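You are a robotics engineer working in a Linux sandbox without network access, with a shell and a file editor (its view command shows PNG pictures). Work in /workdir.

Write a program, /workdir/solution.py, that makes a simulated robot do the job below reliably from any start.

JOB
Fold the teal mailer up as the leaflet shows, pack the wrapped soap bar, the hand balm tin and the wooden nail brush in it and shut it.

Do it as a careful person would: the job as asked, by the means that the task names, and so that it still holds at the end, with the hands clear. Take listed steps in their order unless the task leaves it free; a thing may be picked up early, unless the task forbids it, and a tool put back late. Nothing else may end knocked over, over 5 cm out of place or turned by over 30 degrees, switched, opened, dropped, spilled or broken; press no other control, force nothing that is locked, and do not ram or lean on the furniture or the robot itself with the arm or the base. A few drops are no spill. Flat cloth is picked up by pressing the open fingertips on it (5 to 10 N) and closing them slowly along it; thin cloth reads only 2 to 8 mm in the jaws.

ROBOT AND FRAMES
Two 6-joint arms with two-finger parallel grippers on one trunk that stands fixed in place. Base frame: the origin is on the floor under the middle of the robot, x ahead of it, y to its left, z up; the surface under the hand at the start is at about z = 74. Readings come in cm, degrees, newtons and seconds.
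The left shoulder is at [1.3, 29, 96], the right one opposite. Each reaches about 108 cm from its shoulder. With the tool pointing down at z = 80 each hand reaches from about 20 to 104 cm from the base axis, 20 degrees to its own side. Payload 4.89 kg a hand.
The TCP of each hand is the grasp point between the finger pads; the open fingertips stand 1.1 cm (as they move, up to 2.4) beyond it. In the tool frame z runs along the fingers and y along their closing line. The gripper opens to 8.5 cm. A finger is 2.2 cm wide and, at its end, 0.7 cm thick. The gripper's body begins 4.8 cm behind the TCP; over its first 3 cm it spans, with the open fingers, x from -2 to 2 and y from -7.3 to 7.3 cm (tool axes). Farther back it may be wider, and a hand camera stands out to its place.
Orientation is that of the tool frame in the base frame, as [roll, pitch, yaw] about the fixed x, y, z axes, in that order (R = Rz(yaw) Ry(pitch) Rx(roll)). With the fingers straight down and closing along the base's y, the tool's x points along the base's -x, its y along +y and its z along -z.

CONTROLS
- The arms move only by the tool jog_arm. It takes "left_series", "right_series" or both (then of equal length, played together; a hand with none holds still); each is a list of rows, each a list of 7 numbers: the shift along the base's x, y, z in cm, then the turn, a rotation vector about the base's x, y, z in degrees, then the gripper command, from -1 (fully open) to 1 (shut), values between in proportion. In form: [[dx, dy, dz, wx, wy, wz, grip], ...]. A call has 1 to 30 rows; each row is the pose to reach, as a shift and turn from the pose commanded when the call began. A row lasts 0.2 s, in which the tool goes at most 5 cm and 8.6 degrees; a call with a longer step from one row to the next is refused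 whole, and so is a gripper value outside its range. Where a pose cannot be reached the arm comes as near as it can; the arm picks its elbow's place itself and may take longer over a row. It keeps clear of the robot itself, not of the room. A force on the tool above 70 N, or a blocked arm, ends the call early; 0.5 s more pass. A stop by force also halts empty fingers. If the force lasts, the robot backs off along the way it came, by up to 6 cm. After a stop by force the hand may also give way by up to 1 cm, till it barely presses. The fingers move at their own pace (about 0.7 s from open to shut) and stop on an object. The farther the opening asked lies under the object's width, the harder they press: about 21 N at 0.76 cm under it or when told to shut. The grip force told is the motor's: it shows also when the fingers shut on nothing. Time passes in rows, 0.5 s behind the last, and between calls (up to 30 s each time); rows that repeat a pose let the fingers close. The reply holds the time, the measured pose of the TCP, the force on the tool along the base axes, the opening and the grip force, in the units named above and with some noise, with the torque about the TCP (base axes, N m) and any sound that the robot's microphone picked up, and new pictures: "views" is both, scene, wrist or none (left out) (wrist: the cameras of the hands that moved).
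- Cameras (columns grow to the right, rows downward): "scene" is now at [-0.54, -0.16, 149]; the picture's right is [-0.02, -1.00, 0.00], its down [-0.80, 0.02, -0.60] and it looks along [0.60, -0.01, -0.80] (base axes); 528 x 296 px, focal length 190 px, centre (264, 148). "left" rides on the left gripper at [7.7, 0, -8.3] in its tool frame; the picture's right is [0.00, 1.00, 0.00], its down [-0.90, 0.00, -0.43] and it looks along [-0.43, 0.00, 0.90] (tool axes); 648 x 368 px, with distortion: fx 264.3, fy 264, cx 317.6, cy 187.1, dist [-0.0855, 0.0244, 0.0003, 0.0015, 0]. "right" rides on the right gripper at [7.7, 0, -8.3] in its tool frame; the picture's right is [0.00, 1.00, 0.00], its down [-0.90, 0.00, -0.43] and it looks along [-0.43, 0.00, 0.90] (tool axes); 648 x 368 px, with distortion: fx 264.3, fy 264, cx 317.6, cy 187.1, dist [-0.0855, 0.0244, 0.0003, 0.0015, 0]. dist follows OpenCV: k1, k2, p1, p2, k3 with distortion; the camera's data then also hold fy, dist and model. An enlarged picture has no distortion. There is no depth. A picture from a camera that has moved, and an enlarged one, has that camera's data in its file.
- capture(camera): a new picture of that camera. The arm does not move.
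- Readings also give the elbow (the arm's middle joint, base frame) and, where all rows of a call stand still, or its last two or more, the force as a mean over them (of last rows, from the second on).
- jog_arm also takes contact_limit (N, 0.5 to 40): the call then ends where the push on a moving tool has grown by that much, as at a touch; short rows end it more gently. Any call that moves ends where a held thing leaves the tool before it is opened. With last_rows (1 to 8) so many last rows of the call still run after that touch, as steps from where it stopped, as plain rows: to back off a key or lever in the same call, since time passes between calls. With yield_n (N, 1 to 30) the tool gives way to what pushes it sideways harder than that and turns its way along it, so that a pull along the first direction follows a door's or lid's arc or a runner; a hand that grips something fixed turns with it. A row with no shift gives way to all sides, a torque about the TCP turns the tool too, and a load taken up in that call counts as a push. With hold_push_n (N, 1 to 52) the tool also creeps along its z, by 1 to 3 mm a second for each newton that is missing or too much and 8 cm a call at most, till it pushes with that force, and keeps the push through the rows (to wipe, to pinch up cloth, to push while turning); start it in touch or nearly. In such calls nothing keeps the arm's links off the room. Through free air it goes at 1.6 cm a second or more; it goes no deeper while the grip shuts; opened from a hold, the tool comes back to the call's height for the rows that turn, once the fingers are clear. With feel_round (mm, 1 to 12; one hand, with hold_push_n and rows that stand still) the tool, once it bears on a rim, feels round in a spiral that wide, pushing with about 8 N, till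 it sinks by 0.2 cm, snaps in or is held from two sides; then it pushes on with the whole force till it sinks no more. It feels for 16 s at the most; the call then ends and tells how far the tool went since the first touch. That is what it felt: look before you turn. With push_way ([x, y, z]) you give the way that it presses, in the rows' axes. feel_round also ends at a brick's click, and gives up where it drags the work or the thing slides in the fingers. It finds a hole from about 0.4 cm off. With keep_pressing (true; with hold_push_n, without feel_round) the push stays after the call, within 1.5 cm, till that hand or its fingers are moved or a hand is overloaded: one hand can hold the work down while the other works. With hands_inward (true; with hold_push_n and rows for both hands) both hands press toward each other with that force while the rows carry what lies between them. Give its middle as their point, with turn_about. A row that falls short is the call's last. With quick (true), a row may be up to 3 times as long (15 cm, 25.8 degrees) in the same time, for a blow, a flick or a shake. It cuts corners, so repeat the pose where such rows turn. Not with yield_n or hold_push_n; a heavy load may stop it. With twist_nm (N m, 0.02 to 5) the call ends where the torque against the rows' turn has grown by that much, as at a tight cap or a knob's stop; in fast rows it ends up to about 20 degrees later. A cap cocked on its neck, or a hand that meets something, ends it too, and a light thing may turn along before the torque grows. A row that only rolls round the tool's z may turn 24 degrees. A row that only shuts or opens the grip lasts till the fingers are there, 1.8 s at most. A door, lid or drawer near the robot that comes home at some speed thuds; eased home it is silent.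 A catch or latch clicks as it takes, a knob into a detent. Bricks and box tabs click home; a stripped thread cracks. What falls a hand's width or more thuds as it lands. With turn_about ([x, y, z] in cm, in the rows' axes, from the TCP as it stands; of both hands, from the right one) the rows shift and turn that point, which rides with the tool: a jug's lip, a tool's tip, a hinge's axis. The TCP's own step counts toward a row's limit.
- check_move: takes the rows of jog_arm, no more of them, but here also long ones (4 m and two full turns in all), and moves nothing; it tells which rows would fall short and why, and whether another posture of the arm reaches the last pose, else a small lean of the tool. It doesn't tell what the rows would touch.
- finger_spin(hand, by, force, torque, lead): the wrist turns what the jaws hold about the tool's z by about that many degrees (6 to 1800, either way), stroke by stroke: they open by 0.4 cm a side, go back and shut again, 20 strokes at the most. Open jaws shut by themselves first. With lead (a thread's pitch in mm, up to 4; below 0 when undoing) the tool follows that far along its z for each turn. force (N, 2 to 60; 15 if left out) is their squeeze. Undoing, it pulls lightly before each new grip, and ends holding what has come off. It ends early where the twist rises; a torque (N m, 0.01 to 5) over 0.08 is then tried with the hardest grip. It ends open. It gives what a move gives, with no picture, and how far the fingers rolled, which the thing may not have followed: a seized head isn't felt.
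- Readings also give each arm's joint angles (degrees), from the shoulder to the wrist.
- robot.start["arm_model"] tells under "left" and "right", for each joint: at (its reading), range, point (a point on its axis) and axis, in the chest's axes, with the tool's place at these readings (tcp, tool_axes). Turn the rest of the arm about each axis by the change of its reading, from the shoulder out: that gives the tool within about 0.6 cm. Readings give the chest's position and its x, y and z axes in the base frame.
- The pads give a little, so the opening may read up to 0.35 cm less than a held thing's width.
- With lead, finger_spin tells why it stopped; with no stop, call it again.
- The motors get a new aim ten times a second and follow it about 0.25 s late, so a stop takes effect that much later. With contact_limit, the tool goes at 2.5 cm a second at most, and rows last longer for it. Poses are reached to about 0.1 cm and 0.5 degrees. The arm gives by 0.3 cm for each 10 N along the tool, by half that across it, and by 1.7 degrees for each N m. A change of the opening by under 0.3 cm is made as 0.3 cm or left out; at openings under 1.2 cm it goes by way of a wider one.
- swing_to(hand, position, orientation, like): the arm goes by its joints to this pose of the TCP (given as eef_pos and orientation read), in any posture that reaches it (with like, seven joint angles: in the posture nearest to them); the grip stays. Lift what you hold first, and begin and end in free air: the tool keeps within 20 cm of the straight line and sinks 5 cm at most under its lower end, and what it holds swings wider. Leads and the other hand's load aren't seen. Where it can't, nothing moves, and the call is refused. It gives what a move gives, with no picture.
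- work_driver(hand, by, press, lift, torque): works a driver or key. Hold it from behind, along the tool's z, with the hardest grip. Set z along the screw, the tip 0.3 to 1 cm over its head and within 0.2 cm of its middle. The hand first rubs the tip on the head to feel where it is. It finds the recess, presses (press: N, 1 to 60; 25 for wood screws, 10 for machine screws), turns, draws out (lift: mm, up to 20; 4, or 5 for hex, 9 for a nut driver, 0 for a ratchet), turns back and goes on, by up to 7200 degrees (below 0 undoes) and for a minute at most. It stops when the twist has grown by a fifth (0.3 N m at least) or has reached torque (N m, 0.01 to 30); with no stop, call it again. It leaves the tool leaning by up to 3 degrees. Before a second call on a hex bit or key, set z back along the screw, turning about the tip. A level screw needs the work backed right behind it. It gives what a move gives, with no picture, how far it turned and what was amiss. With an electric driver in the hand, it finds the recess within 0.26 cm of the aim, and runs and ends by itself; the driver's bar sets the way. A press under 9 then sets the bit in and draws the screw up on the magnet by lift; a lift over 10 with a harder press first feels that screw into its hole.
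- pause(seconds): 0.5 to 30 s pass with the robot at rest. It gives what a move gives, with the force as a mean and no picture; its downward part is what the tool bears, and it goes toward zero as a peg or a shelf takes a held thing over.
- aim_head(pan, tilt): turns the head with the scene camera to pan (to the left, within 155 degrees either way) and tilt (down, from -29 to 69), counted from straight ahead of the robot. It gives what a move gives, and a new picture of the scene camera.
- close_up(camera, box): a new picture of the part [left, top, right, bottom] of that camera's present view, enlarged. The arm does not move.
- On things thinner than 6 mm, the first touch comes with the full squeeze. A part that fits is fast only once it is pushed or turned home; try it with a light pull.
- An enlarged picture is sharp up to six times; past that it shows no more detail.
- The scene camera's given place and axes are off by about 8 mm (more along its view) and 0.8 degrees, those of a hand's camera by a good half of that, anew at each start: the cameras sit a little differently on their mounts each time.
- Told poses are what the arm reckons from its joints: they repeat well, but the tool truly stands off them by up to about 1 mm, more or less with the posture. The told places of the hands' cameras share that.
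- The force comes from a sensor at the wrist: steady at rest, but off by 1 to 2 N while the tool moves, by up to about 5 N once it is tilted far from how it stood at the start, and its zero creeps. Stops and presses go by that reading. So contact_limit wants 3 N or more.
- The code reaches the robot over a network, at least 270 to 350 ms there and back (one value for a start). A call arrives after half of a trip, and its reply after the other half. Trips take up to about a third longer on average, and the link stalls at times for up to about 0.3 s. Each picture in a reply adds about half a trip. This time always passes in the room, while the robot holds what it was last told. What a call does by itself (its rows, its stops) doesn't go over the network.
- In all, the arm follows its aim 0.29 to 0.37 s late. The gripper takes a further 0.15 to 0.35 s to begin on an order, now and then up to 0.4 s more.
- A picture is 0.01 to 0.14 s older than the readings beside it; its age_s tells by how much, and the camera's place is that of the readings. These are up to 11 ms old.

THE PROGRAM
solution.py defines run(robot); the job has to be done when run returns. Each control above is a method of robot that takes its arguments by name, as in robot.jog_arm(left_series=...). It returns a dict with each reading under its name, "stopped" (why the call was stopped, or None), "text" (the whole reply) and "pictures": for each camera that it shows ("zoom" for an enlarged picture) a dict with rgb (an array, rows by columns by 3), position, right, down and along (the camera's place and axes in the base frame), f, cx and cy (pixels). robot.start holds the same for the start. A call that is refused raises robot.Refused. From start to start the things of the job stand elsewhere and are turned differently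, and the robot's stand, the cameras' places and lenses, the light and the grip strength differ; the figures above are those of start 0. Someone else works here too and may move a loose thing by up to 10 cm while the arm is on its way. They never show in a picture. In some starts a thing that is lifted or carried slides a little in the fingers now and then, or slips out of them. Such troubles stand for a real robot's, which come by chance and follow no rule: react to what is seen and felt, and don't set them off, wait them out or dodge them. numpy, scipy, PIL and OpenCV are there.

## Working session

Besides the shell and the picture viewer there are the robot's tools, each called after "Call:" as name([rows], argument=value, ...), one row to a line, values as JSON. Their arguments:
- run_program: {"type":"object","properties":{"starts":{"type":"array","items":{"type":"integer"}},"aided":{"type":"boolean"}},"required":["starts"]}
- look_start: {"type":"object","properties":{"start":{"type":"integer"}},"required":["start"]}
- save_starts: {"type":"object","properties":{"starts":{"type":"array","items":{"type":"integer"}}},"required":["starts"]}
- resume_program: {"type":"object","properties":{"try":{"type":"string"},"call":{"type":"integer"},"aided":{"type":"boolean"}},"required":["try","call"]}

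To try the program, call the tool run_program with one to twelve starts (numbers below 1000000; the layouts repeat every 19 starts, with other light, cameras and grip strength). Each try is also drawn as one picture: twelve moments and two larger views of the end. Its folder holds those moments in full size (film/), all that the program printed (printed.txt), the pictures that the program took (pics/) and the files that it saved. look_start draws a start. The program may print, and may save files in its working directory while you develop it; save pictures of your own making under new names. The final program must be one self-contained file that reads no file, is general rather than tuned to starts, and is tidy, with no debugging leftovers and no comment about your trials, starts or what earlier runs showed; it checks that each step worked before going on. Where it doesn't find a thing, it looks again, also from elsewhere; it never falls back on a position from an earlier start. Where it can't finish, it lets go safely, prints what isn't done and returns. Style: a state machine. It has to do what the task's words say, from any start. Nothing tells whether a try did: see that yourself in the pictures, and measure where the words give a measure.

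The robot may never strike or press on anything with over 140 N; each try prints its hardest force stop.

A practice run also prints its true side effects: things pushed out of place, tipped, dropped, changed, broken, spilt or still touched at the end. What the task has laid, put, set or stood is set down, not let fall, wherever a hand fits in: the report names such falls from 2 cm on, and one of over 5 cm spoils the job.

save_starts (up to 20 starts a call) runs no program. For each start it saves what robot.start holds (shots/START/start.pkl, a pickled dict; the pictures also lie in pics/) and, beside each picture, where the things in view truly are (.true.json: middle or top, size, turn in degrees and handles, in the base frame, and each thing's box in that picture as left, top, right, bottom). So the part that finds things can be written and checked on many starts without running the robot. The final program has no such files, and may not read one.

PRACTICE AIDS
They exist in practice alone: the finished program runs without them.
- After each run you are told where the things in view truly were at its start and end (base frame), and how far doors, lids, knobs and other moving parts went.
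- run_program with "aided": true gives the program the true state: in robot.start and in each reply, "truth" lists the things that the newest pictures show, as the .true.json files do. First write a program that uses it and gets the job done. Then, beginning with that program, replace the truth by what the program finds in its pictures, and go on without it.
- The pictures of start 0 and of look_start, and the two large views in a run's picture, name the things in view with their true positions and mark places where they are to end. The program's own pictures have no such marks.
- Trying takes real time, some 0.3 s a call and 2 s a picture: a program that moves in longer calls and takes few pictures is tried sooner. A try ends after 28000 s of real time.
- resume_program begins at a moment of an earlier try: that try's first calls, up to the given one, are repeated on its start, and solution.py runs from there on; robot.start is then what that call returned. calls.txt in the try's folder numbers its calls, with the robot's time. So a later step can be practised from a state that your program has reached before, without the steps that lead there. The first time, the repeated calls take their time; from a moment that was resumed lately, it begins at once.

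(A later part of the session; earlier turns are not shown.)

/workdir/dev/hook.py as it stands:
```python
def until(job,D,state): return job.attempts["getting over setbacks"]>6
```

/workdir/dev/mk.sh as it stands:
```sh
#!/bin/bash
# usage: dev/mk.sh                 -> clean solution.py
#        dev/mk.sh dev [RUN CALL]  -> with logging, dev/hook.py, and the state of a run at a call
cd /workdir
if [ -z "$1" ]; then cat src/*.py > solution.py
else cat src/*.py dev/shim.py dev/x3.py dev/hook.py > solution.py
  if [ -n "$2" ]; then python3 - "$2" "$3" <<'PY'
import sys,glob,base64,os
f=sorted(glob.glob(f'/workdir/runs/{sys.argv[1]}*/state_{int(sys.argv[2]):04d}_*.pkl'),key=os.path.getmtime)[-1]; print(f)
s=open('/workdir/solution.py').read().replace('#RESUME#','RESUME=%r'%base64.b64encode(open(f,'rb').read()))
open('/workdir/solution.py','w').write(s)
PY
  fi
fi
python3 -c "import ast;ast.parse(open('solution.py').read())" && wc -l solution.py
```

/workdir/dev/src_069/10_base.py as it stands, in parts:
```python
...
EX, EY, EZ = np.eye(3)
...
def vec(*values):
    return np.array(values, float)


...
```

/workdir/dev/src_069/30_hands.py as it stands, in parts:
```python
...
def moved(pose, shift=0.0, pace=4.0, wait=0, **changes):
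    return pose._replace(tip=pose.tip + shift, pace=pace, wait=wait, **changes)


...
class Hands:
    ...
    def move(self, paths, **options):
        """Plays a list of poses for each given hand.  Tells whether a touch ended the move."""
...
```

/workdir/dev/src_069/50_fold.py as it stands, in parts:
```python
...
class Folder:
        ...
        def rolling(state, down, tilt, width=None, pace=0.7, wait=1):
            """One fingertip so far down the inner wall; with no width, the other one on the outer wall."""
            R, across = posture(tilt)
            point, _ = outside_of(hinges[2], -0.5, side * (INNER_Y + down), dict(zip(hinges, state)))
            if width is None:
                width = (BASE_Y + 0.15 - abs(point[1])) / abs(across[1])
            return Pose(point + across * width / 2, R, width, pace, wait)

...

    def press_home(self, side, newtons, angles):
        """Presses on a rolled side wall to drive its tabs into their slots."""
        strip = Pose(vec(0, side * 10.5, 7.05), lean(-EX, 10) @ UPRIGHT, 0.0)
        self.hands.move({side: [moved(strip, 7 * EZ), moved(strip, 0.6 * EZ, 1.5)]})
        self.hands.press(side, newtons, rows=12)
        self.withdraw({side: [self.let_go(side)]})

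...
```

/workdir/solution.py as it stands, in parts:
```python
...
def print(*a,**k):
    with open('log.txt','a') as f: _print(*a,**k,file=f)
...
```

```bash
cd /workdir; dev/mk.sh; awk 'length>130{print FILENAME":"FNR": "length": "$0}' src/*.py; python3 - <<'E'
import ast,re,collections
s=open('solution.py').read(); t=ast.parse(s)
words=collections.Counter(re.findall(r'[A-Za-z_]\w*',s))
names=set()
for n in ast.walk(t):
    if isinstance(n,(ast.FunctionDef,ast.ClassDef)): names.add(n.name)
    if isinstance(n,ast.Name) and isinstance(n.ctx,ast.Store): names.add(n.id)
    if isinstance(n,ast.Attribute) and isinstance(n.ctx,ast.Store): names.add(n.attr)
    if isinstance(n,ast.alias): names.add(n.name)
print([n for n in names if words[n]<2])
for f in ast.walk(t):
    if isinstance(f,ast.FunctionDef):
        st={n.id for n in ast.walk(f) if isinstance(n,ast.Name) and isinstance(n.ctx,ast.Store)}|{a.arg for a in f.args.args}
        ld={n.id for n in ast.walk(f) if isinstance(n,ast.Name) and isinstance(n.ctx,ast.Load)}
        u=st-ld-{'_','self'}
        if u: print(f.name,u)
E
grep -n "truth\|open(\|pickle\|import" solution.py
```

```text
1802 solution.py
src/40_eyes.py:149: 131:         self.distance = cv2.resize(np.where(fine, 0.5 - inside, outside - 0.5) / 2, view.shape[::-1], interpolation=cv2.INTER_AREA)
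src/45_arrange.py:99: 134:     hands.settle({side: [moved(pose, 12 * EZ), moved(pose, 3 * EZ, 3.0), moved(pose, 0.4 * EZ, 1.0)] for side, pose in first.items()})
src/50_fold.py:295: 140:         hands.move({side: entry + [rolling((90, 68, 18), 2.2, 46), rolling((90, 78, 26), 3.2, 36), rolling((90, 84, 36), 4.2, 22, wait=4)]})
src/60_pack.py:48: 131:     parts = (((-PAD_X, PAD_X), half + FINGER_Y, 0), ((-2, 2), 7.3, 6), ((-5.5, 6, 10), 2.5, 8), ((-4, 4), 4, 14), ((-4, 4), 4, 20))
src/60_pack.py:172: 132:         if hands.move({side: [before, over, moved(inside, vec(-0.3, 0, 3.0), 0.5), moved(inside, 1.6 * EZ, 0.5)]}, contact_limit=6):
src/60_pack.py:191: 135:         hands.move({side: [moved(over, vec(-7, 0, 8)), moved(over, vec(-5, 0, 0.5), 2.5), over, moved(start, vec(-0.3, 0, 2.6), 1.0)]})
['numpy']
press_home {'angles'}
6:import re
7:from collections import Counter, namedtuple
9:import cv2
10:import numpy as np
11:from scipy import ndimage
12:from scipy.spatial.transform import Rotation
```

```bash
cd /workdir; python3 - <<'E'
def sub(f,a,b):
    s=open('src/'+f).read(); assert s.count(a)==1,(f,a); open('src/'+f,'w').write(s.replace(a,b))
sub('40_eyes.py','''        self.distance = cv2.resize(np.where(fine, 0.5 - inside, outside - 0.5) / 2, view.shape[::-1], interpolation=cv2.INTER_AREA)
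''','''        signed = np.where(fine, 0.5 - inside, outside - 0.5) / 2
        self.distance = cv2.resize(signed, view.shape[::-1], interpolation=cv2.INTER_AREA)
''')
sub('45_arrange.py','''moved(pose, 0.4 * EZ, 1.0)] for side, pose in first.items()})''','''moved(pose, 0.4 * EZ, 1.0)]
                  for side, pose in first.items()})''')
sub('50_fold.py','''rolling((90, 78, 26), 3.2, 36), rolling((90, 84, 36), 4.2, 22, wait=4)]})''','''rolling((90, 78, 26), 3.2, 36),
                                   rolling((90, 84, 36), 4.2, 22, wait=4)]})''')
sub('60_pack.py','''((-5.5, 6, 10), 2.5, 8), ((-4, 4), 4, 14), ((-4, 4), 4, 20))''','''((-5.5, 6, 10), 2.5, 8),
             ((-4, 4), 4, 14), ((-4, 4), 4, 20))''')
sub('60_pack.py','''        if hands.move({side: [before, over, moved(inside, vec(-0.3, 0, 3.0), 0.5), moved(inside, 1.6 * EZ, 0.5)]}, contact_limit=6):
''','''        down = [moved(inside, vec(-0.3, 0, 3.0), 0.5), moved(inside, 1.6 * EZ, 0.5)]
        if hands.move({side: [before, over, *down]}, contact_limit=6):
''')
sub('60_pack.py','''moved(over, vec(-5, 0, 0.5), 2.5), over, moved(start, vec(-0.3, 0, 2.6), 1.0)]})''','''moved(over, vec(-5, 0, 0.5), 2.5), over,
                           moved(start, vec(-0.3, 0, 2.6), 1.0)]})''')
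sub('50_fold.py','def press_home(self, side, newtons, angles):','def press_home(self, side, newtons, _angles):')
E
dev/mk.sh; rm -rf dev/src_070; cp -r src dev/src_070; cat dev/sum.sh
```

```text
1808 solution.py
#!/bin/bash
# dev/sum.sh RUN : one condensed line per start + last true places of the things
for d in /workdir/runs/$1*; do echo "== $(basename $d)"; f=$d/log.txt; [ -f $f ] || f=$d/printed.txt
grep -v "^    see\|^    item\|STOP.*held thing left\|survey$\|arrange$\|calibrate$\|gauge$\|peek$\|pack$\|make_room$\|^    \[\|shut$\|finish$" $f | sed 's/^\[[0-9]* t=[0-9]*\] *//; s/folding: //; s/ \+/ /g; s/heard: //; s/ the / /g' | tr '\n' ';' | sed 's/front wall;lid.s raising;back wall;back wall;left wing.s straightening;left ears;right ears;left outer wall;right outer wall;/<WALLS>;/; s/left wing;right wing;tuck flap.s kink;tuck flap;/<FLAPS>;/' | cut -c1-${W:-1200}; echo
[ -f $d/log.txt ] && grep "^    item" $f | tail -3 | sed 's/ \+/ /g' | tr '\n' ';'; echo; done
```

Call:
run_program(starts=[100,101,102,103,104,105,106,107,108,109,110,111], aided=false)

```text
start 100: the program ran to its end; ended at 1191 s after 450 calls; force stops 1, the hardest at 70 N; side effects: none; picture: runs/070_start100/film.png
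truly, at the start (base frame, cm): teal mailer middle [66.6, -5.8, 74.1], turned 159.0 degrees; wrapped soap bar middle [52.0, 28.8, 75.0], turned -2.0 degrees; teal mailer inside top [66.5, -6.2, 74.3], turned 159.0 degrees; hand balm tin middle [52.1, -40.1, 74.9], turned -14.0 degrees; wooden nail brush middle [42.4, -31.2, 75.0], turned -100.0 degrees; teal mailer tuck flap middle [56.2, -32.9, 74.1], turned to -0.0 degrees (shut 90.0, open 0.0); teal mailer right front ear middle [57.6, 8.1, 74.1], turned to -0.0 degrees (shut 90.0, open 0.0); teal mailer lid middle [59.6, -24.2, 74.1], turned to 0.0 degrees (shut 90.0, open 0.0); teal mailer right wall top middle [50.1, 0.5, 74.1], turned to 0.0 degrees (shut 90.0, open 0.0); teal mailer right outer wall middle [53.5, -0.8, 74.1], turned to 0.0 degrees (shut 90.0, open 0.0); teal mailer right inner wall middle [46.8, 1.8, 74.1], turned to 0.0 degrees (shut 90.0, open 0.0); teal mailer right lid wing middle [48.2, -19.9, 74.1], turned to 0.0 degrees (shut 90.0, open 0.0); teal mailer front wall middle [70.2, 3.4, 74.1], turned to 0.0 degrees (shut 90.0, open 0.0); teal mailer left lid wing middle [70.9, -28.6, 74.1], turned to 0.0 degrees (shut 90.0, open 0.0); teal mailer right back ear middle [50.5, -10.1, 74.1], turned to 0.0 degrees (shut 90.0, open 0.0); teal mailer back wall middle [63.1, -15.1, 74.1], turned to -0.0 degrees (shut 90.0, open 0.0)
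truly, at the end (base frame, cm): teal mailer right wall top middle [55.8, -11.9, 80.6], turned to 92.9 degrees (shut 90.0, open 0.0); teal mailer right outer wall middle [55.8, -12.2, 77.4], turned to 89.6 degrees (shut 90.0, open 0.0); teal mailer right lid wing middle [55.9, -11.0, 78.0], turned to 93.1 degrees (shut 90.0, open 0.0); teal mailer right inner wall middle [55.9, -11.5, 77.4], turned to 86.4 degrees (shut 90.0, open 0.0); teal mailer left wall top middle [58.4, 9.0, 80.6], turned to 93.5 degrees (shut 90.0, open 0.0); teal mailer lid middle [57.1, -1.5, 80.4], turned to 91.0 degrees (shut 90.0, open 0.0); teal mailer front wall middle [50.5, -0.7, 77.4], turned to 89.3 degrees (shut 90.0, open 0.0); teal mailer tuck flap middle [50.8, -0.7, 77.3], turned to 88.6 degrees (shut 90.0, open 0.0); teal mailer left outer wall middle [58.4, 9.3, 77.4], turned to 89.6 degrees (shut 90.0, open 0.0); teal mailer left lid wing middle [58.3, 8.0, 78.0], turned to 93.9 degrees (shut 90.0, open 0.0); teal mailer left inner wall middle [58.4, 8.6, 77.4], turned to 85.8 degrees (shut 90.0, open 0.0)
truly, parts that move: teal mailer tuck flap turns from 90 (shut) to 0 (open) degrees: -0 at the start, -0 to 126.5 on the way, 88.6 at the end; teal mailer right front ear turns from 90 (shut) to 0 (open) degrees: -0 at the start, -28.1 to 156.5 on the way, 89.6 at the end; teal mailer lid turns from 90 (shut) to 0 (open) degrees: 0 at the start, -4.9 to 91 on the way, 91 at the end; teal mailer right wall top turns from 90 (shut) to 0 (open) degrees: 0 at the start, -0.3 to 99.3 on the way, 92.9 at the end; teal mailer right outer wall turns from 90 (shut) to 0 (open) degrees: 0 at the start, 0 to 93.2 on the way, 89.6 at the end; teal mailer right inner wall turns from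 90 (shut) to 0 (open) degrees: 0 at the start, 0 to 109.6 on the way, 86.4 at the end; teal mailer right lid wing turns from 90 (shut) to 0 (open) degrees: 0 at the start, -1.2 to 159.1 on the way, 93.1 at the end; teal mailer front wall turns from 90 (shut) to 0 (open) degrees: 0 at the start, 0 to 147.2 on the way, 89.3 at the end
putting the soap bar aside
setback: a move ended early: stopped in row 7 (left hand): the held thing left the tool; the commanded pose is now the measured one
sliding the blank
sliding the blank
sliding the blank
sliding the blank
setback: a move ended early: stopped in row 21 (right hand): the force on the tool passed its limit at 70 N (the readings are from after the stop); the commanded pose is now the measured one
sliding the blank
sliding the blank
putting the soap bar aside
folding: front wall
folding: lid's raising
folding: back wall
folding: back wall
folding: left wing's straightening
folding: left ears
folding: right ears
folding: left outer wall
folding: right outer wall
folding: squaring
folding: left inner wall
folding: left tabs
folding: right inner wall
folding: right tabs
folding: left wing
folding: right wing
folding: tuck flap's kink
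folding: tuck flap
packing the balm tin
setback: the balm tin met something on its way into the tray
packing the balm tin
pushing the balm tin to the side
packing the soap bar
setback: a move ended early: stopped in row 13 (left hand): the held thing left the tool; the commanded pose is now the measured one
packing the soap bar
pushing the soap bar to the side
packing the nail brush
shutting the lid
done: the mailer is folded, packed and shut

start 101: the program ran to its end; ended at 1060 s after 391 calls; force stops 0; side effects: none; picture: runs/070_start101/film.png
truly, at the start (base frame, cm): teal mailer middle [66.9, 13.7, 74.1], turned -77.0 degrees; wrapped soap bar middle [47.6, 39.0, 75.0], turned -57.0 degrees; teal mailer inside top [67.3, 13.8, 74.3], turned -77.0 degrees; hand balm tin middle [70.2, -31.5, 74.9], turned 14.0 degrees; wooden nail brush middle [55.1, -15.2, 75.0], turned 150.0 degrees; teal mailer left inner wall middle [62.1, 34.4, 74.1], turned to 0.0 degrees (shut 90.0, open 0.0); teal mailer left wall top middle [62.9, 31.0, 74.1], turned to 0.0 degrees (shut 90.0, open 0.0); teal mailer left outer wall middle [63.8, 27.5, 74.1], turned to 0.0 degrees (shut 90.0, open 0.0); teal mailer left back ear middle [73.4, 29.1, 74.1], turned to 0.0 degrees (shut 90.0, open 0.0); teal mailer left front ear middle [54.4, 24.7, 74.1], turned to -0.0 degrees (shut 90.0, open 0.0); teal mailer left lid wing middle [83.5, 30.0, 74.1], turned to 0.0 degrees (shut 90.0, open 0.0); teal mailer back wall middle [76.6, 16.0, 74.1], turned to -0.0 degrees (shut 90.0, open 0.0); teal mailer right inner wall middle [71.7, -6.9, 74.1], turned to 0.0 degrees (shut 90.0, open 0.0); teal mailer right front ear middle [60.5, -1.6, 74.1], turned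 to -0.0 degrees (shut 90.0, open 0.0); teal mailer front wall middle [57.3, 11.5, 74.1], turned to 0.0 degrees (shut 90.0, open 0.0); teal mailer right wall top middle [70.9, -3.5, 74.1], turned to 0.0 degrees (shut 90.0, open 0.0)
truly, at the end (base frame, cm): teal mailer middle [60.2, 4.9, 74.1], turned -89.0 degrees; teal mailer left wall top middle [60.0, 15.4, 80.6], turned to 92.8 degrees (shut 90.0, open 0.0); teal mailer left outer wall middle [60.0, 15.8, 77.4], turned to 89.6 degrees (shut 90.0, open 0.0); teal mailer right wall top middle [60.4, -5.6, 80.6], turned to 92.9 degrees (shut 90.0, open 0.0); teal mailer left lid wing middle [60.0, 14.5, 78.0], turned to 92.1 degrees (shut 90.0, open 0.0); teal mailer left inner wall middle [60.0, 15.0, 77.4], turned to 86.5 degrees (shut 90.0, open 0.0); teal mailer right outer wall middle [60.4, -5.9, 77.4], turned to 89.6 degrees (shut 90.0, open 0.0); teal mailer right lid wing middle [60.3, -4.6, 78.0], turned to 93.6 degrees (shut 90.0, open 0.0); teal mailer right inner wall middle [60.4, -5.2, 77.4], turned to 86.5 degrees (shut 90.0, open 0.0)
truly, parts that move: teal mailer left inner wall turns from 90 (shut) to 0 (open) degrees: 0 at the start, 0 to 108.5 on the way, 86.5 at the end; teal mailer left wall top turns from 90 (shut) to 0 (open) degrees: 0 at the start, 0 to 99.4 on the way, 92.8 at the end; teal mailer left outer wall turns from 90 (shut) to 0 (open) degrees: 0 at the start, 0 to 92.6 on the way, 89.6 at the end; teal mailer left back ear turns from 90 (shut) to 0 (open) degrees: 0 at the start, -41.5 to 151.6 on the way, 89.6 at the end; teal mailer left front ear turns from 90 (shut) to 0 (open) degrees: -0 at the start, -35.4 to 155.7 on the way, 89.6 at the end; teal mailer left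 lid wing turns from 90 (shut) to 0 (open) degrees: 0 at the start, -15 to 157.5 on the way, 92.1 at the end; teal mailer back wall turns from 90 (shut) to 0 (open) degrees: -0 at the start, -0 to 151.7 on the way, 90.2 at the end; teal mailer right inner wall turns from 90 (shut) to 0 (open) degrees: 0 at the start, 0 to 109.3 on the way, 86.5 at the end
putting the nail brush aside
sliding the blank
folding: front wall
folding: lid's raising
folding: back wall
folding: back wall
folding: left wing's straightening
folding: left ears
folding: right ears
folding: left outer wall
folding: right outer wall
folding: squaring
folding: left inner wall
folding: left tabs
folding: right inner wall
setback: the inner wall does not come up to the outer one
folding: right inner wall
folding: right tabs
folding: left wing
folding: right wing
folding: tuck flap's kink
folding: tuck flap
packing the balm tin
pushing the balm tin to the side
packing the soap bar
pushing the soap bar to the side
packing the nail brush
shutting the lid
done: the mailer is folded, packed and shut

start 102: the program ran to its end; ended at 1107 s after 405 calls; force stops 0; side effects: none; picture: runs/070_start102/film.png
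truly, at the start (base frame, cm): teal mailer middle [65.2, 9.8, 74.1], turned 35.0 degrees; wrapped soap bar middle [58.4, 45.3, 75.0], turned -171.0 degrees; teal mailer inside top [65.0, 10.2, 74.3], turned 35.0 degrees; hand balm tin middle [62.4, -18.7, 74.9], turned -136.0 degrees; wooden nail brush middle [78.4, -14.5, 75.0], turned -106.0 degrees; teal mailer right lid wing middle [63.8, 33.0, 74.1], turned to 0.0 degrees (shut 90.0, open 0.0); teal mailer right back ear middle [70.6, 25.6, 74.1], turned to 0.0 degrees (shut 90.0, open 0.0); teal mailer left front ear middle [59.8, -5.9, 74.1], turned to -0.0 degrees (shut 90.0, open 0.0); teal mailer lid middle [53.9, 25.9, 74.1], turned to -0.0 degrees (shut 90.0, open 0.0); teal mailer back wall middle [59.5, 18.0, 74.1], turned to -0.0 degrees (shut 90.0, open 0.0); teal mailer tuck flap middle [48.5, 33.6, 74.1], turned to -0.0 degrees (shut 90.0, open 0.0); teal mailer right outer wall middle [76.7, 17.9, 74.1], turned to 0.0 degrees (shut 90.0, open 0.0); teal mailer left inner wall middle [47.8, -2.3, 74.1], turned to 0.0 degrees (shut 90.0, open 0.0); teal mailer right wall top middle [79.7, 20.0, 74.1], turned to 0.0 degrees (shut 90.0, open 0.0); teal mailer left wall top middle [50.7, -0.3, 74.1], turned to 0.0 degrees (shut 90.0, open 0.0); teal mailer left outer wall middle [53.7, 1.8, 74.1], turned to 0.0 degrees (shut 90.0, open 0.0)
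truly, at the end (base frame, cm): teal mailer middle [62.8, 13.3, 74.1], turned -89.0 degrees; teal mailer left wall top middle [62.6, 23.9, 80.6], turned to 93.5 degrees (shut 90.0, open 0.0); teal mailer left outer wall middle [62.6, 24.2, 77.4], turned to 89.6 degrees (shut 90.0, open 0.0); teal mailer left lid wing middle [62.6, 22.9, 78.0], turned to 93.3 degrees (shut 90.0, open 0.0); teal mailer left inner wall middle [62.6, 23.5, 77.4], turned to 85.9 degrees (shut 90.0, open 0.0); teal mailer front wall middle [56.1, 13.2, 77.4], turned to 89.3 degrees (shut 90.0, open 0.0); teal mailer tuck flap middle [56.4, 13.2, 77.3], turned to 88.7 degrees (shut 90.0, open 0.0); teal mailer lid middle [62.8, 13.3, 80.4], turned to 90.9 degrees (shut 90.0, open 0.0)
truly, parts that move: teal mailer right lid wing turns from 90 (shut) to 0 (open) degrees: 0 at the start, -1 to 159.6 on the way, 93.4 at the end; teal mailer right back ear turns from 90 (shut) to 0 (open) degrees: 0 at the start, -39 to 154.3 on the way, 89.6 at the end; teal mailer left front ear turns from 90 (shut) to 0 (open) degrees: -0 at the start, -34.2 to 157.5 on the way, 89.6 at the end; teal mailer lid turns from 90 (shut) to 0 (open) degrees: -0 at the start, -1.3 to 90.9 on the way, 90.9 at the end; teal mailer back wall turns from 90 (shut) to 0 (open) degrees: -0 at the start, -0 to 151.2 on the way, 90.2 at the end; teal mailer tuck flap turns from 90 (shut) to 0 (open) degrees: -0 at the start, -0 to 126.8 on the way, 88.7 at the end; teal mailer right outer wall turns from 90 (shut) to 0 (open) degrees: 0 at the start, 0 to 92.5 on the way, 89.6 at the end; teal mailer left inner wall turns from 90 (shut) to 0 (open) degrees: 0 at the start, 0 to 109.9 on the way, 85.9 at the end
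putting the soap bar aside
sliding the blank
sliding the blank
sliding the blank
sliding the blank
sliding the blank
sliding the blank
folding: front wall
folding: lid's raising
folding: back wall
folding: back wall
folding: left wing's straightening
folding: left ears
folding: right ears
folding: left outer wall
folding: right outer wall
folding: squaring
folding: left inner wall
folding: left tabs
folding: right inner wall
folding: right tabs
folding: left wing
folding: right wing
folding: tuck flap's kink
folding: tuck flap
packing the balm tin
pushing the balm tin to the side
packing the soap bar
pushing the soap bar to the side
packing the nail brush
shutting the lid
done: the mailer is folded, packed and shut

start 103: the program ran to its end; ended at 1091 s after 394 calls; force stops 0; side effects: none; picture: runs/070_start103/film.png
truly, at the start (base frame, cm): teal mailer middle [68.9, 13.9, 74.1], turned -150.0 degrees; wrapped soap bar middle [61.9, 46.9, 75.0], turned -61.0 degrees; teal mailer inside top [69.2, 13.6, 74.3], turned -150.0 degrees; hand balm tin middle [70.8, -24.3, 74.9], turned -100.0 degrees; wooden nail brush middle [53.2, -24.5, 75.0], turned -161.0 degrees; teal mailer right lid wing middle [68.4, -9.3, 74.1], turned to 0.0 degrees (shut 90.0, open 0.0); teal mailer right back ear middle [62.2, -1.3, 74.1], turned to 0.0 degrees (shut 90.0, open 0.0); teal mailer right inner wall middle [50.6, 3.2, 74.1], turned to 0.0 degrees (shut 90.0, open 0.0); teal mailer right front ear middle [52.4, 15.6, 74.1], turned to -0.0 degrees (shut 90.0, open 0.0); teal mailer right wall top middle [53.7, 5.0, 74.1], turned to 0.0 degrees (shut 90.0, open 0.0); teal mailer front wall middle [64.0, 22.4, 74.1], turned to 0.0 degrees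 (shut 90.0, open 0.0); teal mailer right outer wall middle [56.8, 6.8, 74.1], turned to 0.0 degrees (shut 90.0, open 0.0); teal mailer lid middle [78.8, -3.1, 74.1], turned to 0.0 degrees (shut 90.0, open 0.0); teal mailer back wall middle [73.9, 5.3, 74.1], turned to -0.0 degrees (shut 90.0, open 0.0); teal mailer tuck flap middle [83.5, -11.2, 74.1], turned to -0.0 degrees (shut 90.0, open 0.0); teal mailer left front ear middle [75.7, 29.1, 74.1], turned to -0.0 degrees (shut 90.0, open 0.0)
truly, at the end (base frame, cm): teal mailer middle [64.2, 9.1, 74.1], turned -95.0 degrees; teal mailer left wall top middle [65.2, 19.6, 80.6], turned to 90.9 degrees (shut 90.0, open 0.0); teal mailer left outer wall middle [65.2, 19.9, 77.4], turned to 89.6 degrees (shut 90.0, open 0.0); teal mailer left lid wing middle [65.1, 18.7, 78.0], turned to 91.9 degrees (shut 90.0, open 0.0); teal mailer left inner wall middle [65.2, 19.2, 77.4], turned to 88.5 degrees (shut 90.0, open 0.0); teal mailer front wall middle [57.6, 9.8, 77.4], turned to 89.2 degrees (shut 90.0, open 0.0); teal mailer tuck flap middle [57.9, 9.7, 77.3], turned to 88.8 degrees (shut 90.0, open 0.0); teal mailer lid middle [64.3, 9.1, 80.4], turned to 90.8 degrees (shut 90.0, open 0.0)
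truly, parts that move: teal mailer right lid wing turns from 90 (shut) to 0 (open) degrees: 0 at the start, -0.2 to 158.4 on the way, 93.3 at the end; teal mailer right back ear turns from 90 (shut) to 0 (open) degrees: 0 at the start, -42 to 155.2 on the way, 89.6 at the end; teal mailer right inner wall turns from 90 (shut) to 0 (open) degrees: 0 at the start, 0 to 109.3 on the way, 86.4 at the end; teal mailer right front ear turns from 90 (shut) to 0 (open) degrees: -0 at the start, -38 to 157.5 on the way, 89.6 at the end; teal mailer right wall top turns from 90 (shut) to 0 (open) degrees: 0 at the start, -0.3 to 100 on the way, 93 at the end; teal mailer front wall turns from 90 (shut) to 0 (open) degrees: 0 at the start, 0 to 149.5 on the way, 89.2 at the end; teal mailer right outer wall turns from 90 (shut) to 0 (open) degrees: 0 at the start, 0 to 94.4 on the way, 89.6 at the end; teal mailer lid turns from 90 (shut) to 0 (open) degrees: 0 at the start, -1.2 to 90.9 on the way, 90.8 at the end
sliding the blank
sliding the blank
sliding the blank
folding: front wall
folding: lid's raising
folding: lid's raising
folding: back wall
folding: left wing's straightening
folding: left ears
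folding: right ears
folding: left outer wall
folding: right outer wall
folding: squaring
folding: left inner wall
folding: left tabs
folding: right inner wall
setback: the inner wall does not come up to the outer one
folding: right inner wall
folding: right tabs
folding: left wing
folding: right wing
folding: tuck flap's kink
folding: tuck flap
packing the balm tin
pushing the balm tin to the side
packing the soap bar
pushing the soap bar to the side
packing the nail brush
shutting the lid
done: the mailer is folded, packed and shut

start 104: the program ran to its end; ended at 1016 s after 373 calls; force stops 0; side effects: none; picture: runs/070_start104/film.png
truly, at the start (base frame, cm): teal mailer middle [49.0, -7.1, 74.1], turned -79.0 degrees; wrapped soap bar middle [70.5, 19.6, 75.0], turned -145.0 degrees; teal mailer inside top [49.4, -7.1, 74.3], turned -79.0 degrees; hand balm tin middle [45.6, -38.1, 74.9], turned -62.0 degrees; wooden nail brush middle [60.0, -41.2, 75.0], turned 52.0 degrees; teal mailer right inner wall middle [53.2, -27.9, 74.1], turned to 0.0 degrees (shut 90.0, open 0.0); teal mailer right wall top middle [52.5, -24.5, 74.1], turned to 0.0 degrees (shut 90.0, open 0.0); teal mailer left back ear middle [55.9, 8.0, 74.1], turned to 0.0 degrees (shut 90.0, open 0.0); teal mailer left lid wing middle [66.0, 8.7, 74.1], turned to 0.0 degrees (shut 90.0, open 0.0); teal mailer right outer wall middle [51.8, -21.0, 74.1], turned to 0.0 degrees (shut 90.0, open 0.0); teal mailer right front ear middle [42.1, -22.3, 74.1], turned to -0.0 degrees (shut 90.0, open 0.0); teal mailer left outer wall middle [46.2, 6.7, 74.1], turned to 0.0 degrees (shut 90.0, open 0.0); teal mailer left wall top middle [45.5, 10.2, 74.1], turned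 to 0.0 degrees (shut 90.0, open 0.0); teal mailer back wall middle [58.7, -5.2, 74.1], turned to -0.0 degrees (shut 90.0, open 0.0); teal mailer right back ear middle [61.3, -18.4, 74.1], turned to 0.0 degrees (shut 90.0, open 0.0); teal mailer left inner wall middle [44.8, 13.7, 74.1], turned to 0.0 degrees (shut 90.0, open 0.0)
truly, at the end (base frame, cm): teal mailer right wall top middle [53.1, -9.4, 80.6], turned to 93.2 degrees (shut 90.0, open 0.0); teal mailer right outer wall middle [53.1, -9.7, 77.4], turned to 89.6 degrees (shut 90.0, open 0.0); teal mailer left wall top middle [53.2, 11.7, 80.6], turned to 93.9 degrees (shut 90.0, open 0.0); teal mailer right lid wing middle [53.1, -8.4, 78.0], turned to 93.7 degrees (shut 90.0, open 0.0); teal mailer right inner wall middle [53.1, -9.0, 77.4], turned to 86.1 degrees (shut 90.0, open 0.0); teal mailer left outer wall middle [53.2, 12.0, 77.4], turned to 89.6 degrees (shut 90.0, open 0.0); teal mailer left lid wing middle [53.2, 10.7, 78.0], turned to 92.8 degrees (shut 90.0, open 0.0); teal mailer left inner wall middle [53.2, 11.3, 77.4], turned to 85.4 degrees (shut 90.0, open 0.0); teal mailer lid middle [53.2, 1.1, 80.4], turned to 91.0 degrees (shut 90.0, open 0.0); teal mailer front wall middle [46.5, 1.2, 77.4], turned to 89.3 degrees (shut 90.0, open 0.0); teal mailer tuck flap middle [46.8, 1.2, 77.3], turned to 88.6 degrees (shut 90.0, open 0.0)
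truly, parts that move: teal mailer right inner wall turns from 90 (shut) to 0 (open) degrees: 0 at the start, 0 to 109.2 on the way, 86.1 at the end; teal mailer right wall top turns from 90 (shut) to 0 (open) degrees: 0 at the start, -0.3 to 99.5 on the way, 93.2 at the end; teal mailer left back ear turns from 90 (shut) to 0 (open) degrees: 0 at the start, -39 to 154.1 on the way, 89.6 at the end; teal mailer left lid wing turns from 90 (shut) to 0 (open) degrees: 0 at the start, -19.4 to 158.9 on the way, 92.8 at the end; teal mailer right outer wall turns from 90 (shut) to 0 (open) degrees: 0 at the start, 0 to 93.1 on the way, 89.6 at the end; teal mailer right front ear turns from 90 (shut) to 0 (open) degrees: -0 at the start, -38 to 155 on the way, 89.6 at the end; teal mailer left outer wall turns from 90 (shut) to 0 (open) degrees: 0 at the start, 0 to 92.7 on the way, 89.6 at the end; teal mailer left wall top turns from 90 (shut) to 0 (open) degrees: 0 at the start, 0 to 99.5 on the way, 93.9 at the end
putting the soap bar aside
sliding the blank
folding: front wall
folding: lid's raising
folding: back wall
folding: back wall
folding: left wing's straightening
folding: left ears
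folding: right ears
folding: left outer wall
folding: right outer wall
folding: squaring
folding: left inner wall
folding: left tabs
folding: right inner wall
folding: right tabs
folding: left wing
folding: right wing
folding: tuck flap's kink
folding: tuck flap
packing the balm tin
pushing the balm tin to the side
packing the soap bar
pushing the soap bar to the side
packing the nail brush
shutting the lid
done: the mailer is folded, packed and shut

start 105: the program ran to its end; ended at 1028 s after 373 calls; force stops 0; side effects: none; picture: runs/070_start105/film.png
truly, at the start (base frame, cm): teal mailer middle [47.4, -5.9, 74.1], turned -78.0 degrees; wrapped soap bar middle [49.8, 30.2, 75.0], turned -29.0 degrees; teal mailer inside top [47.7, -5.9, 74.3], turned -78.0 degrees; hand balm tin middle [41.9, -35.5, 74.9], turned 140.0 degrees; wooden nail brush middle [66.3, -32.0, 75.0], turned 89.0 degrees; teal mailer left back ear middle [54.2, 9.2, 74.1], turned to 0.0 degrees (shut 90.0, open 0.0); teal mailer left wall top middle [43.8, 11.4, 74.1], turned to 0.0 degrees (shut 90.0, open 0.0); teal mailer left lid wing middle [64.3, 9.9, 74.1], turned to 0.0 degrees (shut 90.0, open 0.0); teal mailer left inner wall middle [43.1, 14.8, 74.1], turned to 0.0 degrees (shut 90.0, open 0.0); teal mailer left outer wall middle [44.5, 7.9, 74.1], turned to 0.0 degrees (shut 90.0, open 0.0); teal mailer back wall middle [57.1, -3.9, 74.1], turned to -0.0 degrees (shut 90.0, open 0.0); teal mailer lid middle [66.6, -2.0, 74.1], turned to -0.0 degrees (shut 90.0, open 0.0); teal mailer left front ear middle [35.1, 5.3, 74.1], turned to -0.0 degrees (shut 90.0, open 0.0); leaflet middle [92.5, -46.4, 87.3], turned -93.0 degrees; teal mailer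 tuck flap middle [75.8, -0.1, 74.1], turned to -0.0 degrees (shut 90.0, open 0.0); teal mailer right inner wall middle [51.6, -26.7, 74.1], turned to 0.0 degrees (shut 90.0, open 0.0)
truly, at the end (base frame, cm): teal mailer right wall top middle [53.1, -9.1, 80.6], turned to 92.7 degrees (shut 90.0, open 0.0); teal mailer left wall top middle [53.0, 12.0, 80.6], turned to 93.7 degrees (shut 90.0, open 0.0); teal mailer right outer wall middle [53.1, -9.4, 77.4], turned to 89.6 degrees (shut 90.0, open 0.0); teal mailer right lid wing middle [53.1, -8.1, 78.0], turned to 93.5 degrees (shut 90.0, open 0.0); teal mailer right inner wall middle [53.1, -8.7, 77.4], turned to 86.6 degrees (shut 90.0, open 0.0); teal mailer left outer wall middle [53.0, 12.3, 77.4], turned to 89.6 degrees (shut 90.0, open 0.0); teal mailer left lid wing middle [53.0, 11.0, 78.0], turned to 93.5 degrees (shut 90.0, open 0.0); teal mailer left inner wall middle [53.0, 11.6, 77.4], turned to 85.7 degrees (shut 90.0, open 0.0); teal mailer lid middle [53.1, 1.4, 80.4], turned to 90.9 degrees (shut 90.0, open 0.0); teal mailer front wall middle [46.4, 1.4, 77.4], turned to 89.3 degrees (shut 90.0, open 0.0); teal mailer tuck flap middle [46.7, 1.4, 77.3], turned to 88.7 degrees (shut 90.0, open 0.0)
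truly, parts that move: teal mailer left back ear turns from 90 (shut) to 0 (open) degrees: 0 at the start, -45.8 to 153.9 on the way, 89.6 at the end; teal mailer left wall top turns from 90 (shut) to 0 (open) degrees: 0 at the start, 0 to 99.4 on the way, 93.7 at the end; teal mailer left lid wing turns from 90 (shut) to 0 (open) degrees: 0 at the start, -15 to 160.2 on the way, 93.5 at the end; teal mailer left inner wall turns from 90 (shut) to 0 (open) degrees: 0 at the start, -0.1 to 109.4 on the way, 85.7 at the end; teal mailer left outer wall turns from 90 (shut) to 0 (open) degrees: 0 at the start, 0 to 92.6 on the way, 89.6 at the end; teal mailer back wall turns from 90 (shut) to 0 (open) degrees: -0 at the start, -0 to 152.9 on the way, 89.5 at the end; teal mailer lid turns from 90 (shut) to 0 (open) degrees: -0 at the start, -5.1 to 90.9 on the way, 90.9 at the end; teal mailer left front ear turns from 90 (shut) to 0 (open) degrees: -0 at the start, -37.9 to 155.2 on the way, 89.6 at the end
putting the soap bar aside
sliding the blank
folding: front wall
folding: lid's raising
folding: back wall
folding: back wall
folding: left wing's straightening
folding: left ears
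folding: right ears
folding: left outer wall
folding: right outer wall
folding: squaring
folding: left inner wall
folding: left tabs
folding: right inner wall
folding: right tabs
folding: left wing
folding: right wing
folding: tuck flap's kink
folding: tuck flap
packing the balm tin
pushing the balm tin to the side
packing the soap bar
pushing the soap bar to the side
packing the nail brush
shutting the lid
done: the mailer is folded, packed and shut

start 106: the program ran to its end; ended at 1079 s after 381 calls; force stops 0; side effects: none; picture: runs/070_start106/film.png
truly, at the start (base frame, cm): teal mailer middle [77.6, 29.4, 74.1], turned -166.0 degrees; wrapped soap bar middle [66.5, 52.9, 75.0], turned -58.0 degrees; teal mailer inside top [77.7, 29.0, 74.3], turned -166.0 degrees; hand balm tin middle [61.7, -15.9, 74.9], turned -72.0 degrees; wooden nail brush middle [80.3, -13.4, 75.0], turned 53.0 degrees; teal mailer right front ear middle [62.2, 35.6, 74.1], turned to -0.0 degrees (shut 90.0, open 0.0); teal mailer front wall middle [75.2, 39.0, 74.1], turned to 0.0 degrees (shut 90.0, open 0.0); teal mailer right outer wall middle [64.0, 26.0, 74.1], turned to 0.0 degrees (shut 90.0, open 0.0); teal mailer right wall top middle [60.5, 25.1, 74.1], turned to 0.0 degrees (shut 90.0, open 0.0); teal mailer right inner wall middle [57.1, 24.2, 74.1], turned to 0.0 degrees (shut 90.0, open 0.0); teal mailer right lid wing middle [70.7, 7.3, 74.1], turned to 0.0 degrees (shut 90.0, open 0.0); teal mailer right back ear middle [66.9, 16.6, 74.1], turned to 0.0 degrees (shut 90.0, open 0.0); teal mailer left front ear middle [88.3, 42.2, 74.1], turned to -0.0 degrees (shut 90.0, open 0.0); teal mailer back wall middle [80.1, 19.8, 74.1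], turned to -0.0 degrees (shut 90.0, open 0.0); teal mailer tuck flap middle [84.7, 1.3, 74.1], turned to -0.0 degrees (shut 90.0, open 0.0); teal mailer left outer wall middle [91.3, 32.9, 74.1], turned to 0.0 degrees (shut 90.0, open 0.0)
truly, at the end (base frame, cm): teal mailer left wall top middle [69.5, 27.4, 80.6], turned to 93.7 degrees (shut 90.0, open 0.0); teal mailer front wall middle [62.1, 17.4, 77.4], turned to 89.3 degrees (shut 90.0, open 0.0); teal mailer tuck flap middle [62.4, 17.4, 77.3], turned to 88.7 degrees (shut 90.0, open 0.0); teal mailer left lid wing middle [69.5, 26.5, 78.0], turned to 92.6 degrees (shut 90.0, open 0.0); teal mailer left outer wall middle [69.6, 27.7, 77.4], turned to 89.6 degrees (shut 90.0, open 0.0); teal mailer left inner wall middle [69.5, 27.0, 77.4], turned to 85.7 degrees (shut 90.0, open 0.0); teal mailer lid middle [68.8, 16.9, 80.4], turned to 90.9 degrees (shut 90.0, open 0.0)
truly, parts that move: teal mailer right front ear turns from 90 (shut) to 0 (open) degrees: -0 at the start, -33.9 to 156.6 on the way, 89.6 at the end; teal mailer front wall turns from 90 (shut) to 0 (open) degrees: 0 at the start, 0 to 148.5 on the way, 89.3 at the end; teal mailer right outer wall turns from 90 (shut) to 0 (open) degrees: 0 at the start, 0 to 92.7 on the way, 89.6 at the end; teal mailer right wall top turns from 90 (shut) to 0 (open) degrees: 0 at the start, -0.3 to 99.5 on the way, 93.1 at the end; teal mailer right inner wall turns from 90 (shut) to 0 (open) degrees: 0 at the start, 0 to 110 on the way, 86.3 at the end; teal mailer right lid wing turns from 90 (shut) to 0 (open) degrees: 0 at the start, -0.6 to 161.6 on the way, 94.6 at the end; teal mailer right back ear turns from 90 (shut) to 0 (open) degrees: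 0 at the start, -41.8 to 155.7 on the way, 89.6 at the end; teal mailer left front ear turns from 90 (shut) to 0 (open) degrees: -0 at the start, -33.9 to 156.4 on the way, 89.6 at the end
sliding the blank
sliding the blank
sliding the blank
sliding the blank
folding: front wall
folding: lid's raising
folding: back wall
folding: back wall
folding: left wing's straightening
folding: left ears
folding: right ears
folding: left outer wall
folding: right outer wall
folding: squaring
folding: left inner wall
folding: left tabs
folding: right inner wall
folding: right tabs
folding: left wing
folding: right wing
folding: tuck flap's kink
folding: tuck flap
packing the balm tin
pushing the balm tin to the side
packing the soap bar
pushing the soap bar to the side
packing the nail brush
shutting the lid
done: the mailer is folded, packed and shut

start 107: the program ran to its end; ended at 1108 s after 423 calls; force stops 0; side effects: none; picture: runs/070_start107/film.png
truly, at the start (base frame, cm): teal mailer middle [53.2, 3.0, 74.1], turned -87.0 degrees; wrapped soap bar middle [43.5, 34.6, 75.0], turned -23.0 degrees; teal mailer inside top [53.6, 3.0, 74.3], turned -87.0 degrees; hand balm tin middle [64.5, -27.9, 74.9], turned 95.0 degrees; wooden nail brush middle [45.6, -28.2, 75.0], turned -145.0 degrees; leaflet middle [87.0, -32.6, 87.3], turned -94.0 degrees; teal mailer left lid wing middle [72.3, 16.2, 74.1], turned to 0.0 degrees (shut 90.0, open 0.0); teal mailer left back ear middle [62.2, 17.0, 74.1], turned to 0.0 degrees (shut 90.0, open 0.0); teal mailer left inner wall middle [52.1, 24.2, 74.1], turned to 0.0 degrees (shut 90.0, open 0.0); teal mailer left wall top middle [52.2, 20.7, 74.1], turned to 0.0 degrees (shut 90.0, open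 0.0); teal mailer left outer wall middle [52.4, 17.1, 74.1], turned to 0.0 degrees (shut 90.0, open 0.0); teal mailer lid middle [72.8, 4.0, 74.1], turned to 0.0 degrees (shut 90.0, open 0.0); teal mailer back wall middle [63.1, 3.5, 74.1], turned to -0.0 degrees (shut 90.0, open 0.0); teal mailer right inner wall middle [54.3, -18.2, 74.1], turned to 0.0 degrees (shut 90.0, open 0.0); teal mailer tuck flap middle [82.2, 4.5, 74.1], turned to -0.0 degrees (shut 90.0, open 0.0); teal mailer right wall top middle [54.1, -14.7, 74.1], turned to 0.0 degrees (shut 90.0, open 0.0)
truly, at the end (base frame, cm): teal mailer left wall top middle [53.6, 13.6, 80.6], turned to 93.6 degrees (shut 90.0, open 0.0); teal mailer right wall top middle [53.8, -7.5, 80.6], turned to 92.9 degrees (shut 90.0, open 0.0); teal mailer left outer wall middle [53.6, 13.9, 77.4], turned to 89.6 degrees (shut 90.0, open 0.0); teal mailer right outer wall middle [53.8, -7.8, 77.4], turned to 89.6 degrees (shut 90.0, open 0.0); teal mailer left lid wing middle [53.6, 12.6, 78.0], turned to 92.7 degrees (shut 90.0, open 0.0); teal mailer right lid wing middle [53.8, -6.5, 78.0], turned to 93.2 degrees (shut 90.0, open 0.0); teal mailer right inner wall middle [53.8, -7.1, 77.4], turned to 86.5 degrees (shut 90.0, open 0.0); teal mailer left inner wall middle [53.6, 13.2, 77.4], turned to 85.8 degrees (shut 90.0, open 0.0); teal mailer lid middle [53.7, 3.0, 80.4], turned to 91.0 degrees (shut 90.0, open 0.0)
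truly, parts that move: teal mailer left lid wing turns from 90 (shut) to 0 (open) degrees: 0 at the start, -15.3 to 158.9 on the way, 92.7 at the end; teal mailer left back ear turns from 90 (shut) to 0 (open) degrees: 0 at the start, -44.1 to 152.6 on the way, 89.6 at the end; teal mailer left inner wall turns from 90 (shut) to 0 (open) degrees: 0 at the start, 0 to 109.8 on the way, 85.8 at the end; teal mailer left wall top turns from 90 (shut) to 0 (open) degrees: 0 at the start, 0 to 99.3 on the way, 93.6 at the end; teal mailer left outer wall turns from 90 (shut) to 0 (open) degrees: 0 at the start, 0 to 92.6 on the way, 89.6 at the end; teal mailer lid turns from 90 (shut) to 0 (open) degrees: 0 at the start, -4.9 to 91 on the way, 91 at the end; teal mailer back wall turns from 90 (shut) to 0 (open) degrees: -0 at the start, -0 to 152.4 on the way, 90.3 at the end; teal mailer right inner wall turns from 90 (shut) to 0 (open) degrees: 0 at the start, 0 to 109.2 on the way, 86.5 at the end
putting the soap bar aside
putting the nail brush aside
folding: front wall
folding: lid's raising
folding: back wall
folding: back wall
folding: left wing's straightening
folding: left ears
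folding: right ears
folding: left outer wall
folding: right outer wall
folding: squaring
folding: left inner wall
folding: left tabs
folding: right inner wall
setback: the inner wall does not come up to the outer one
folding: right inner wall
folding: right tabs
folding: left wing
folding: right wing
folding: tuck flap's kink
folding: tuck flap
packing the balm tin
pushing the balm tin to the side
turning the soap bar
packing the soap bar
pushing the soap bar to the side
turning the nail brush
packing the nail brush
shutting the lid
done: the mailer is folded, packed and shut

start 108: the program ran to its end; ended at 1005 s after 362 calls; force stops 0; side effects: none; picture: runs/070_start108/film.png
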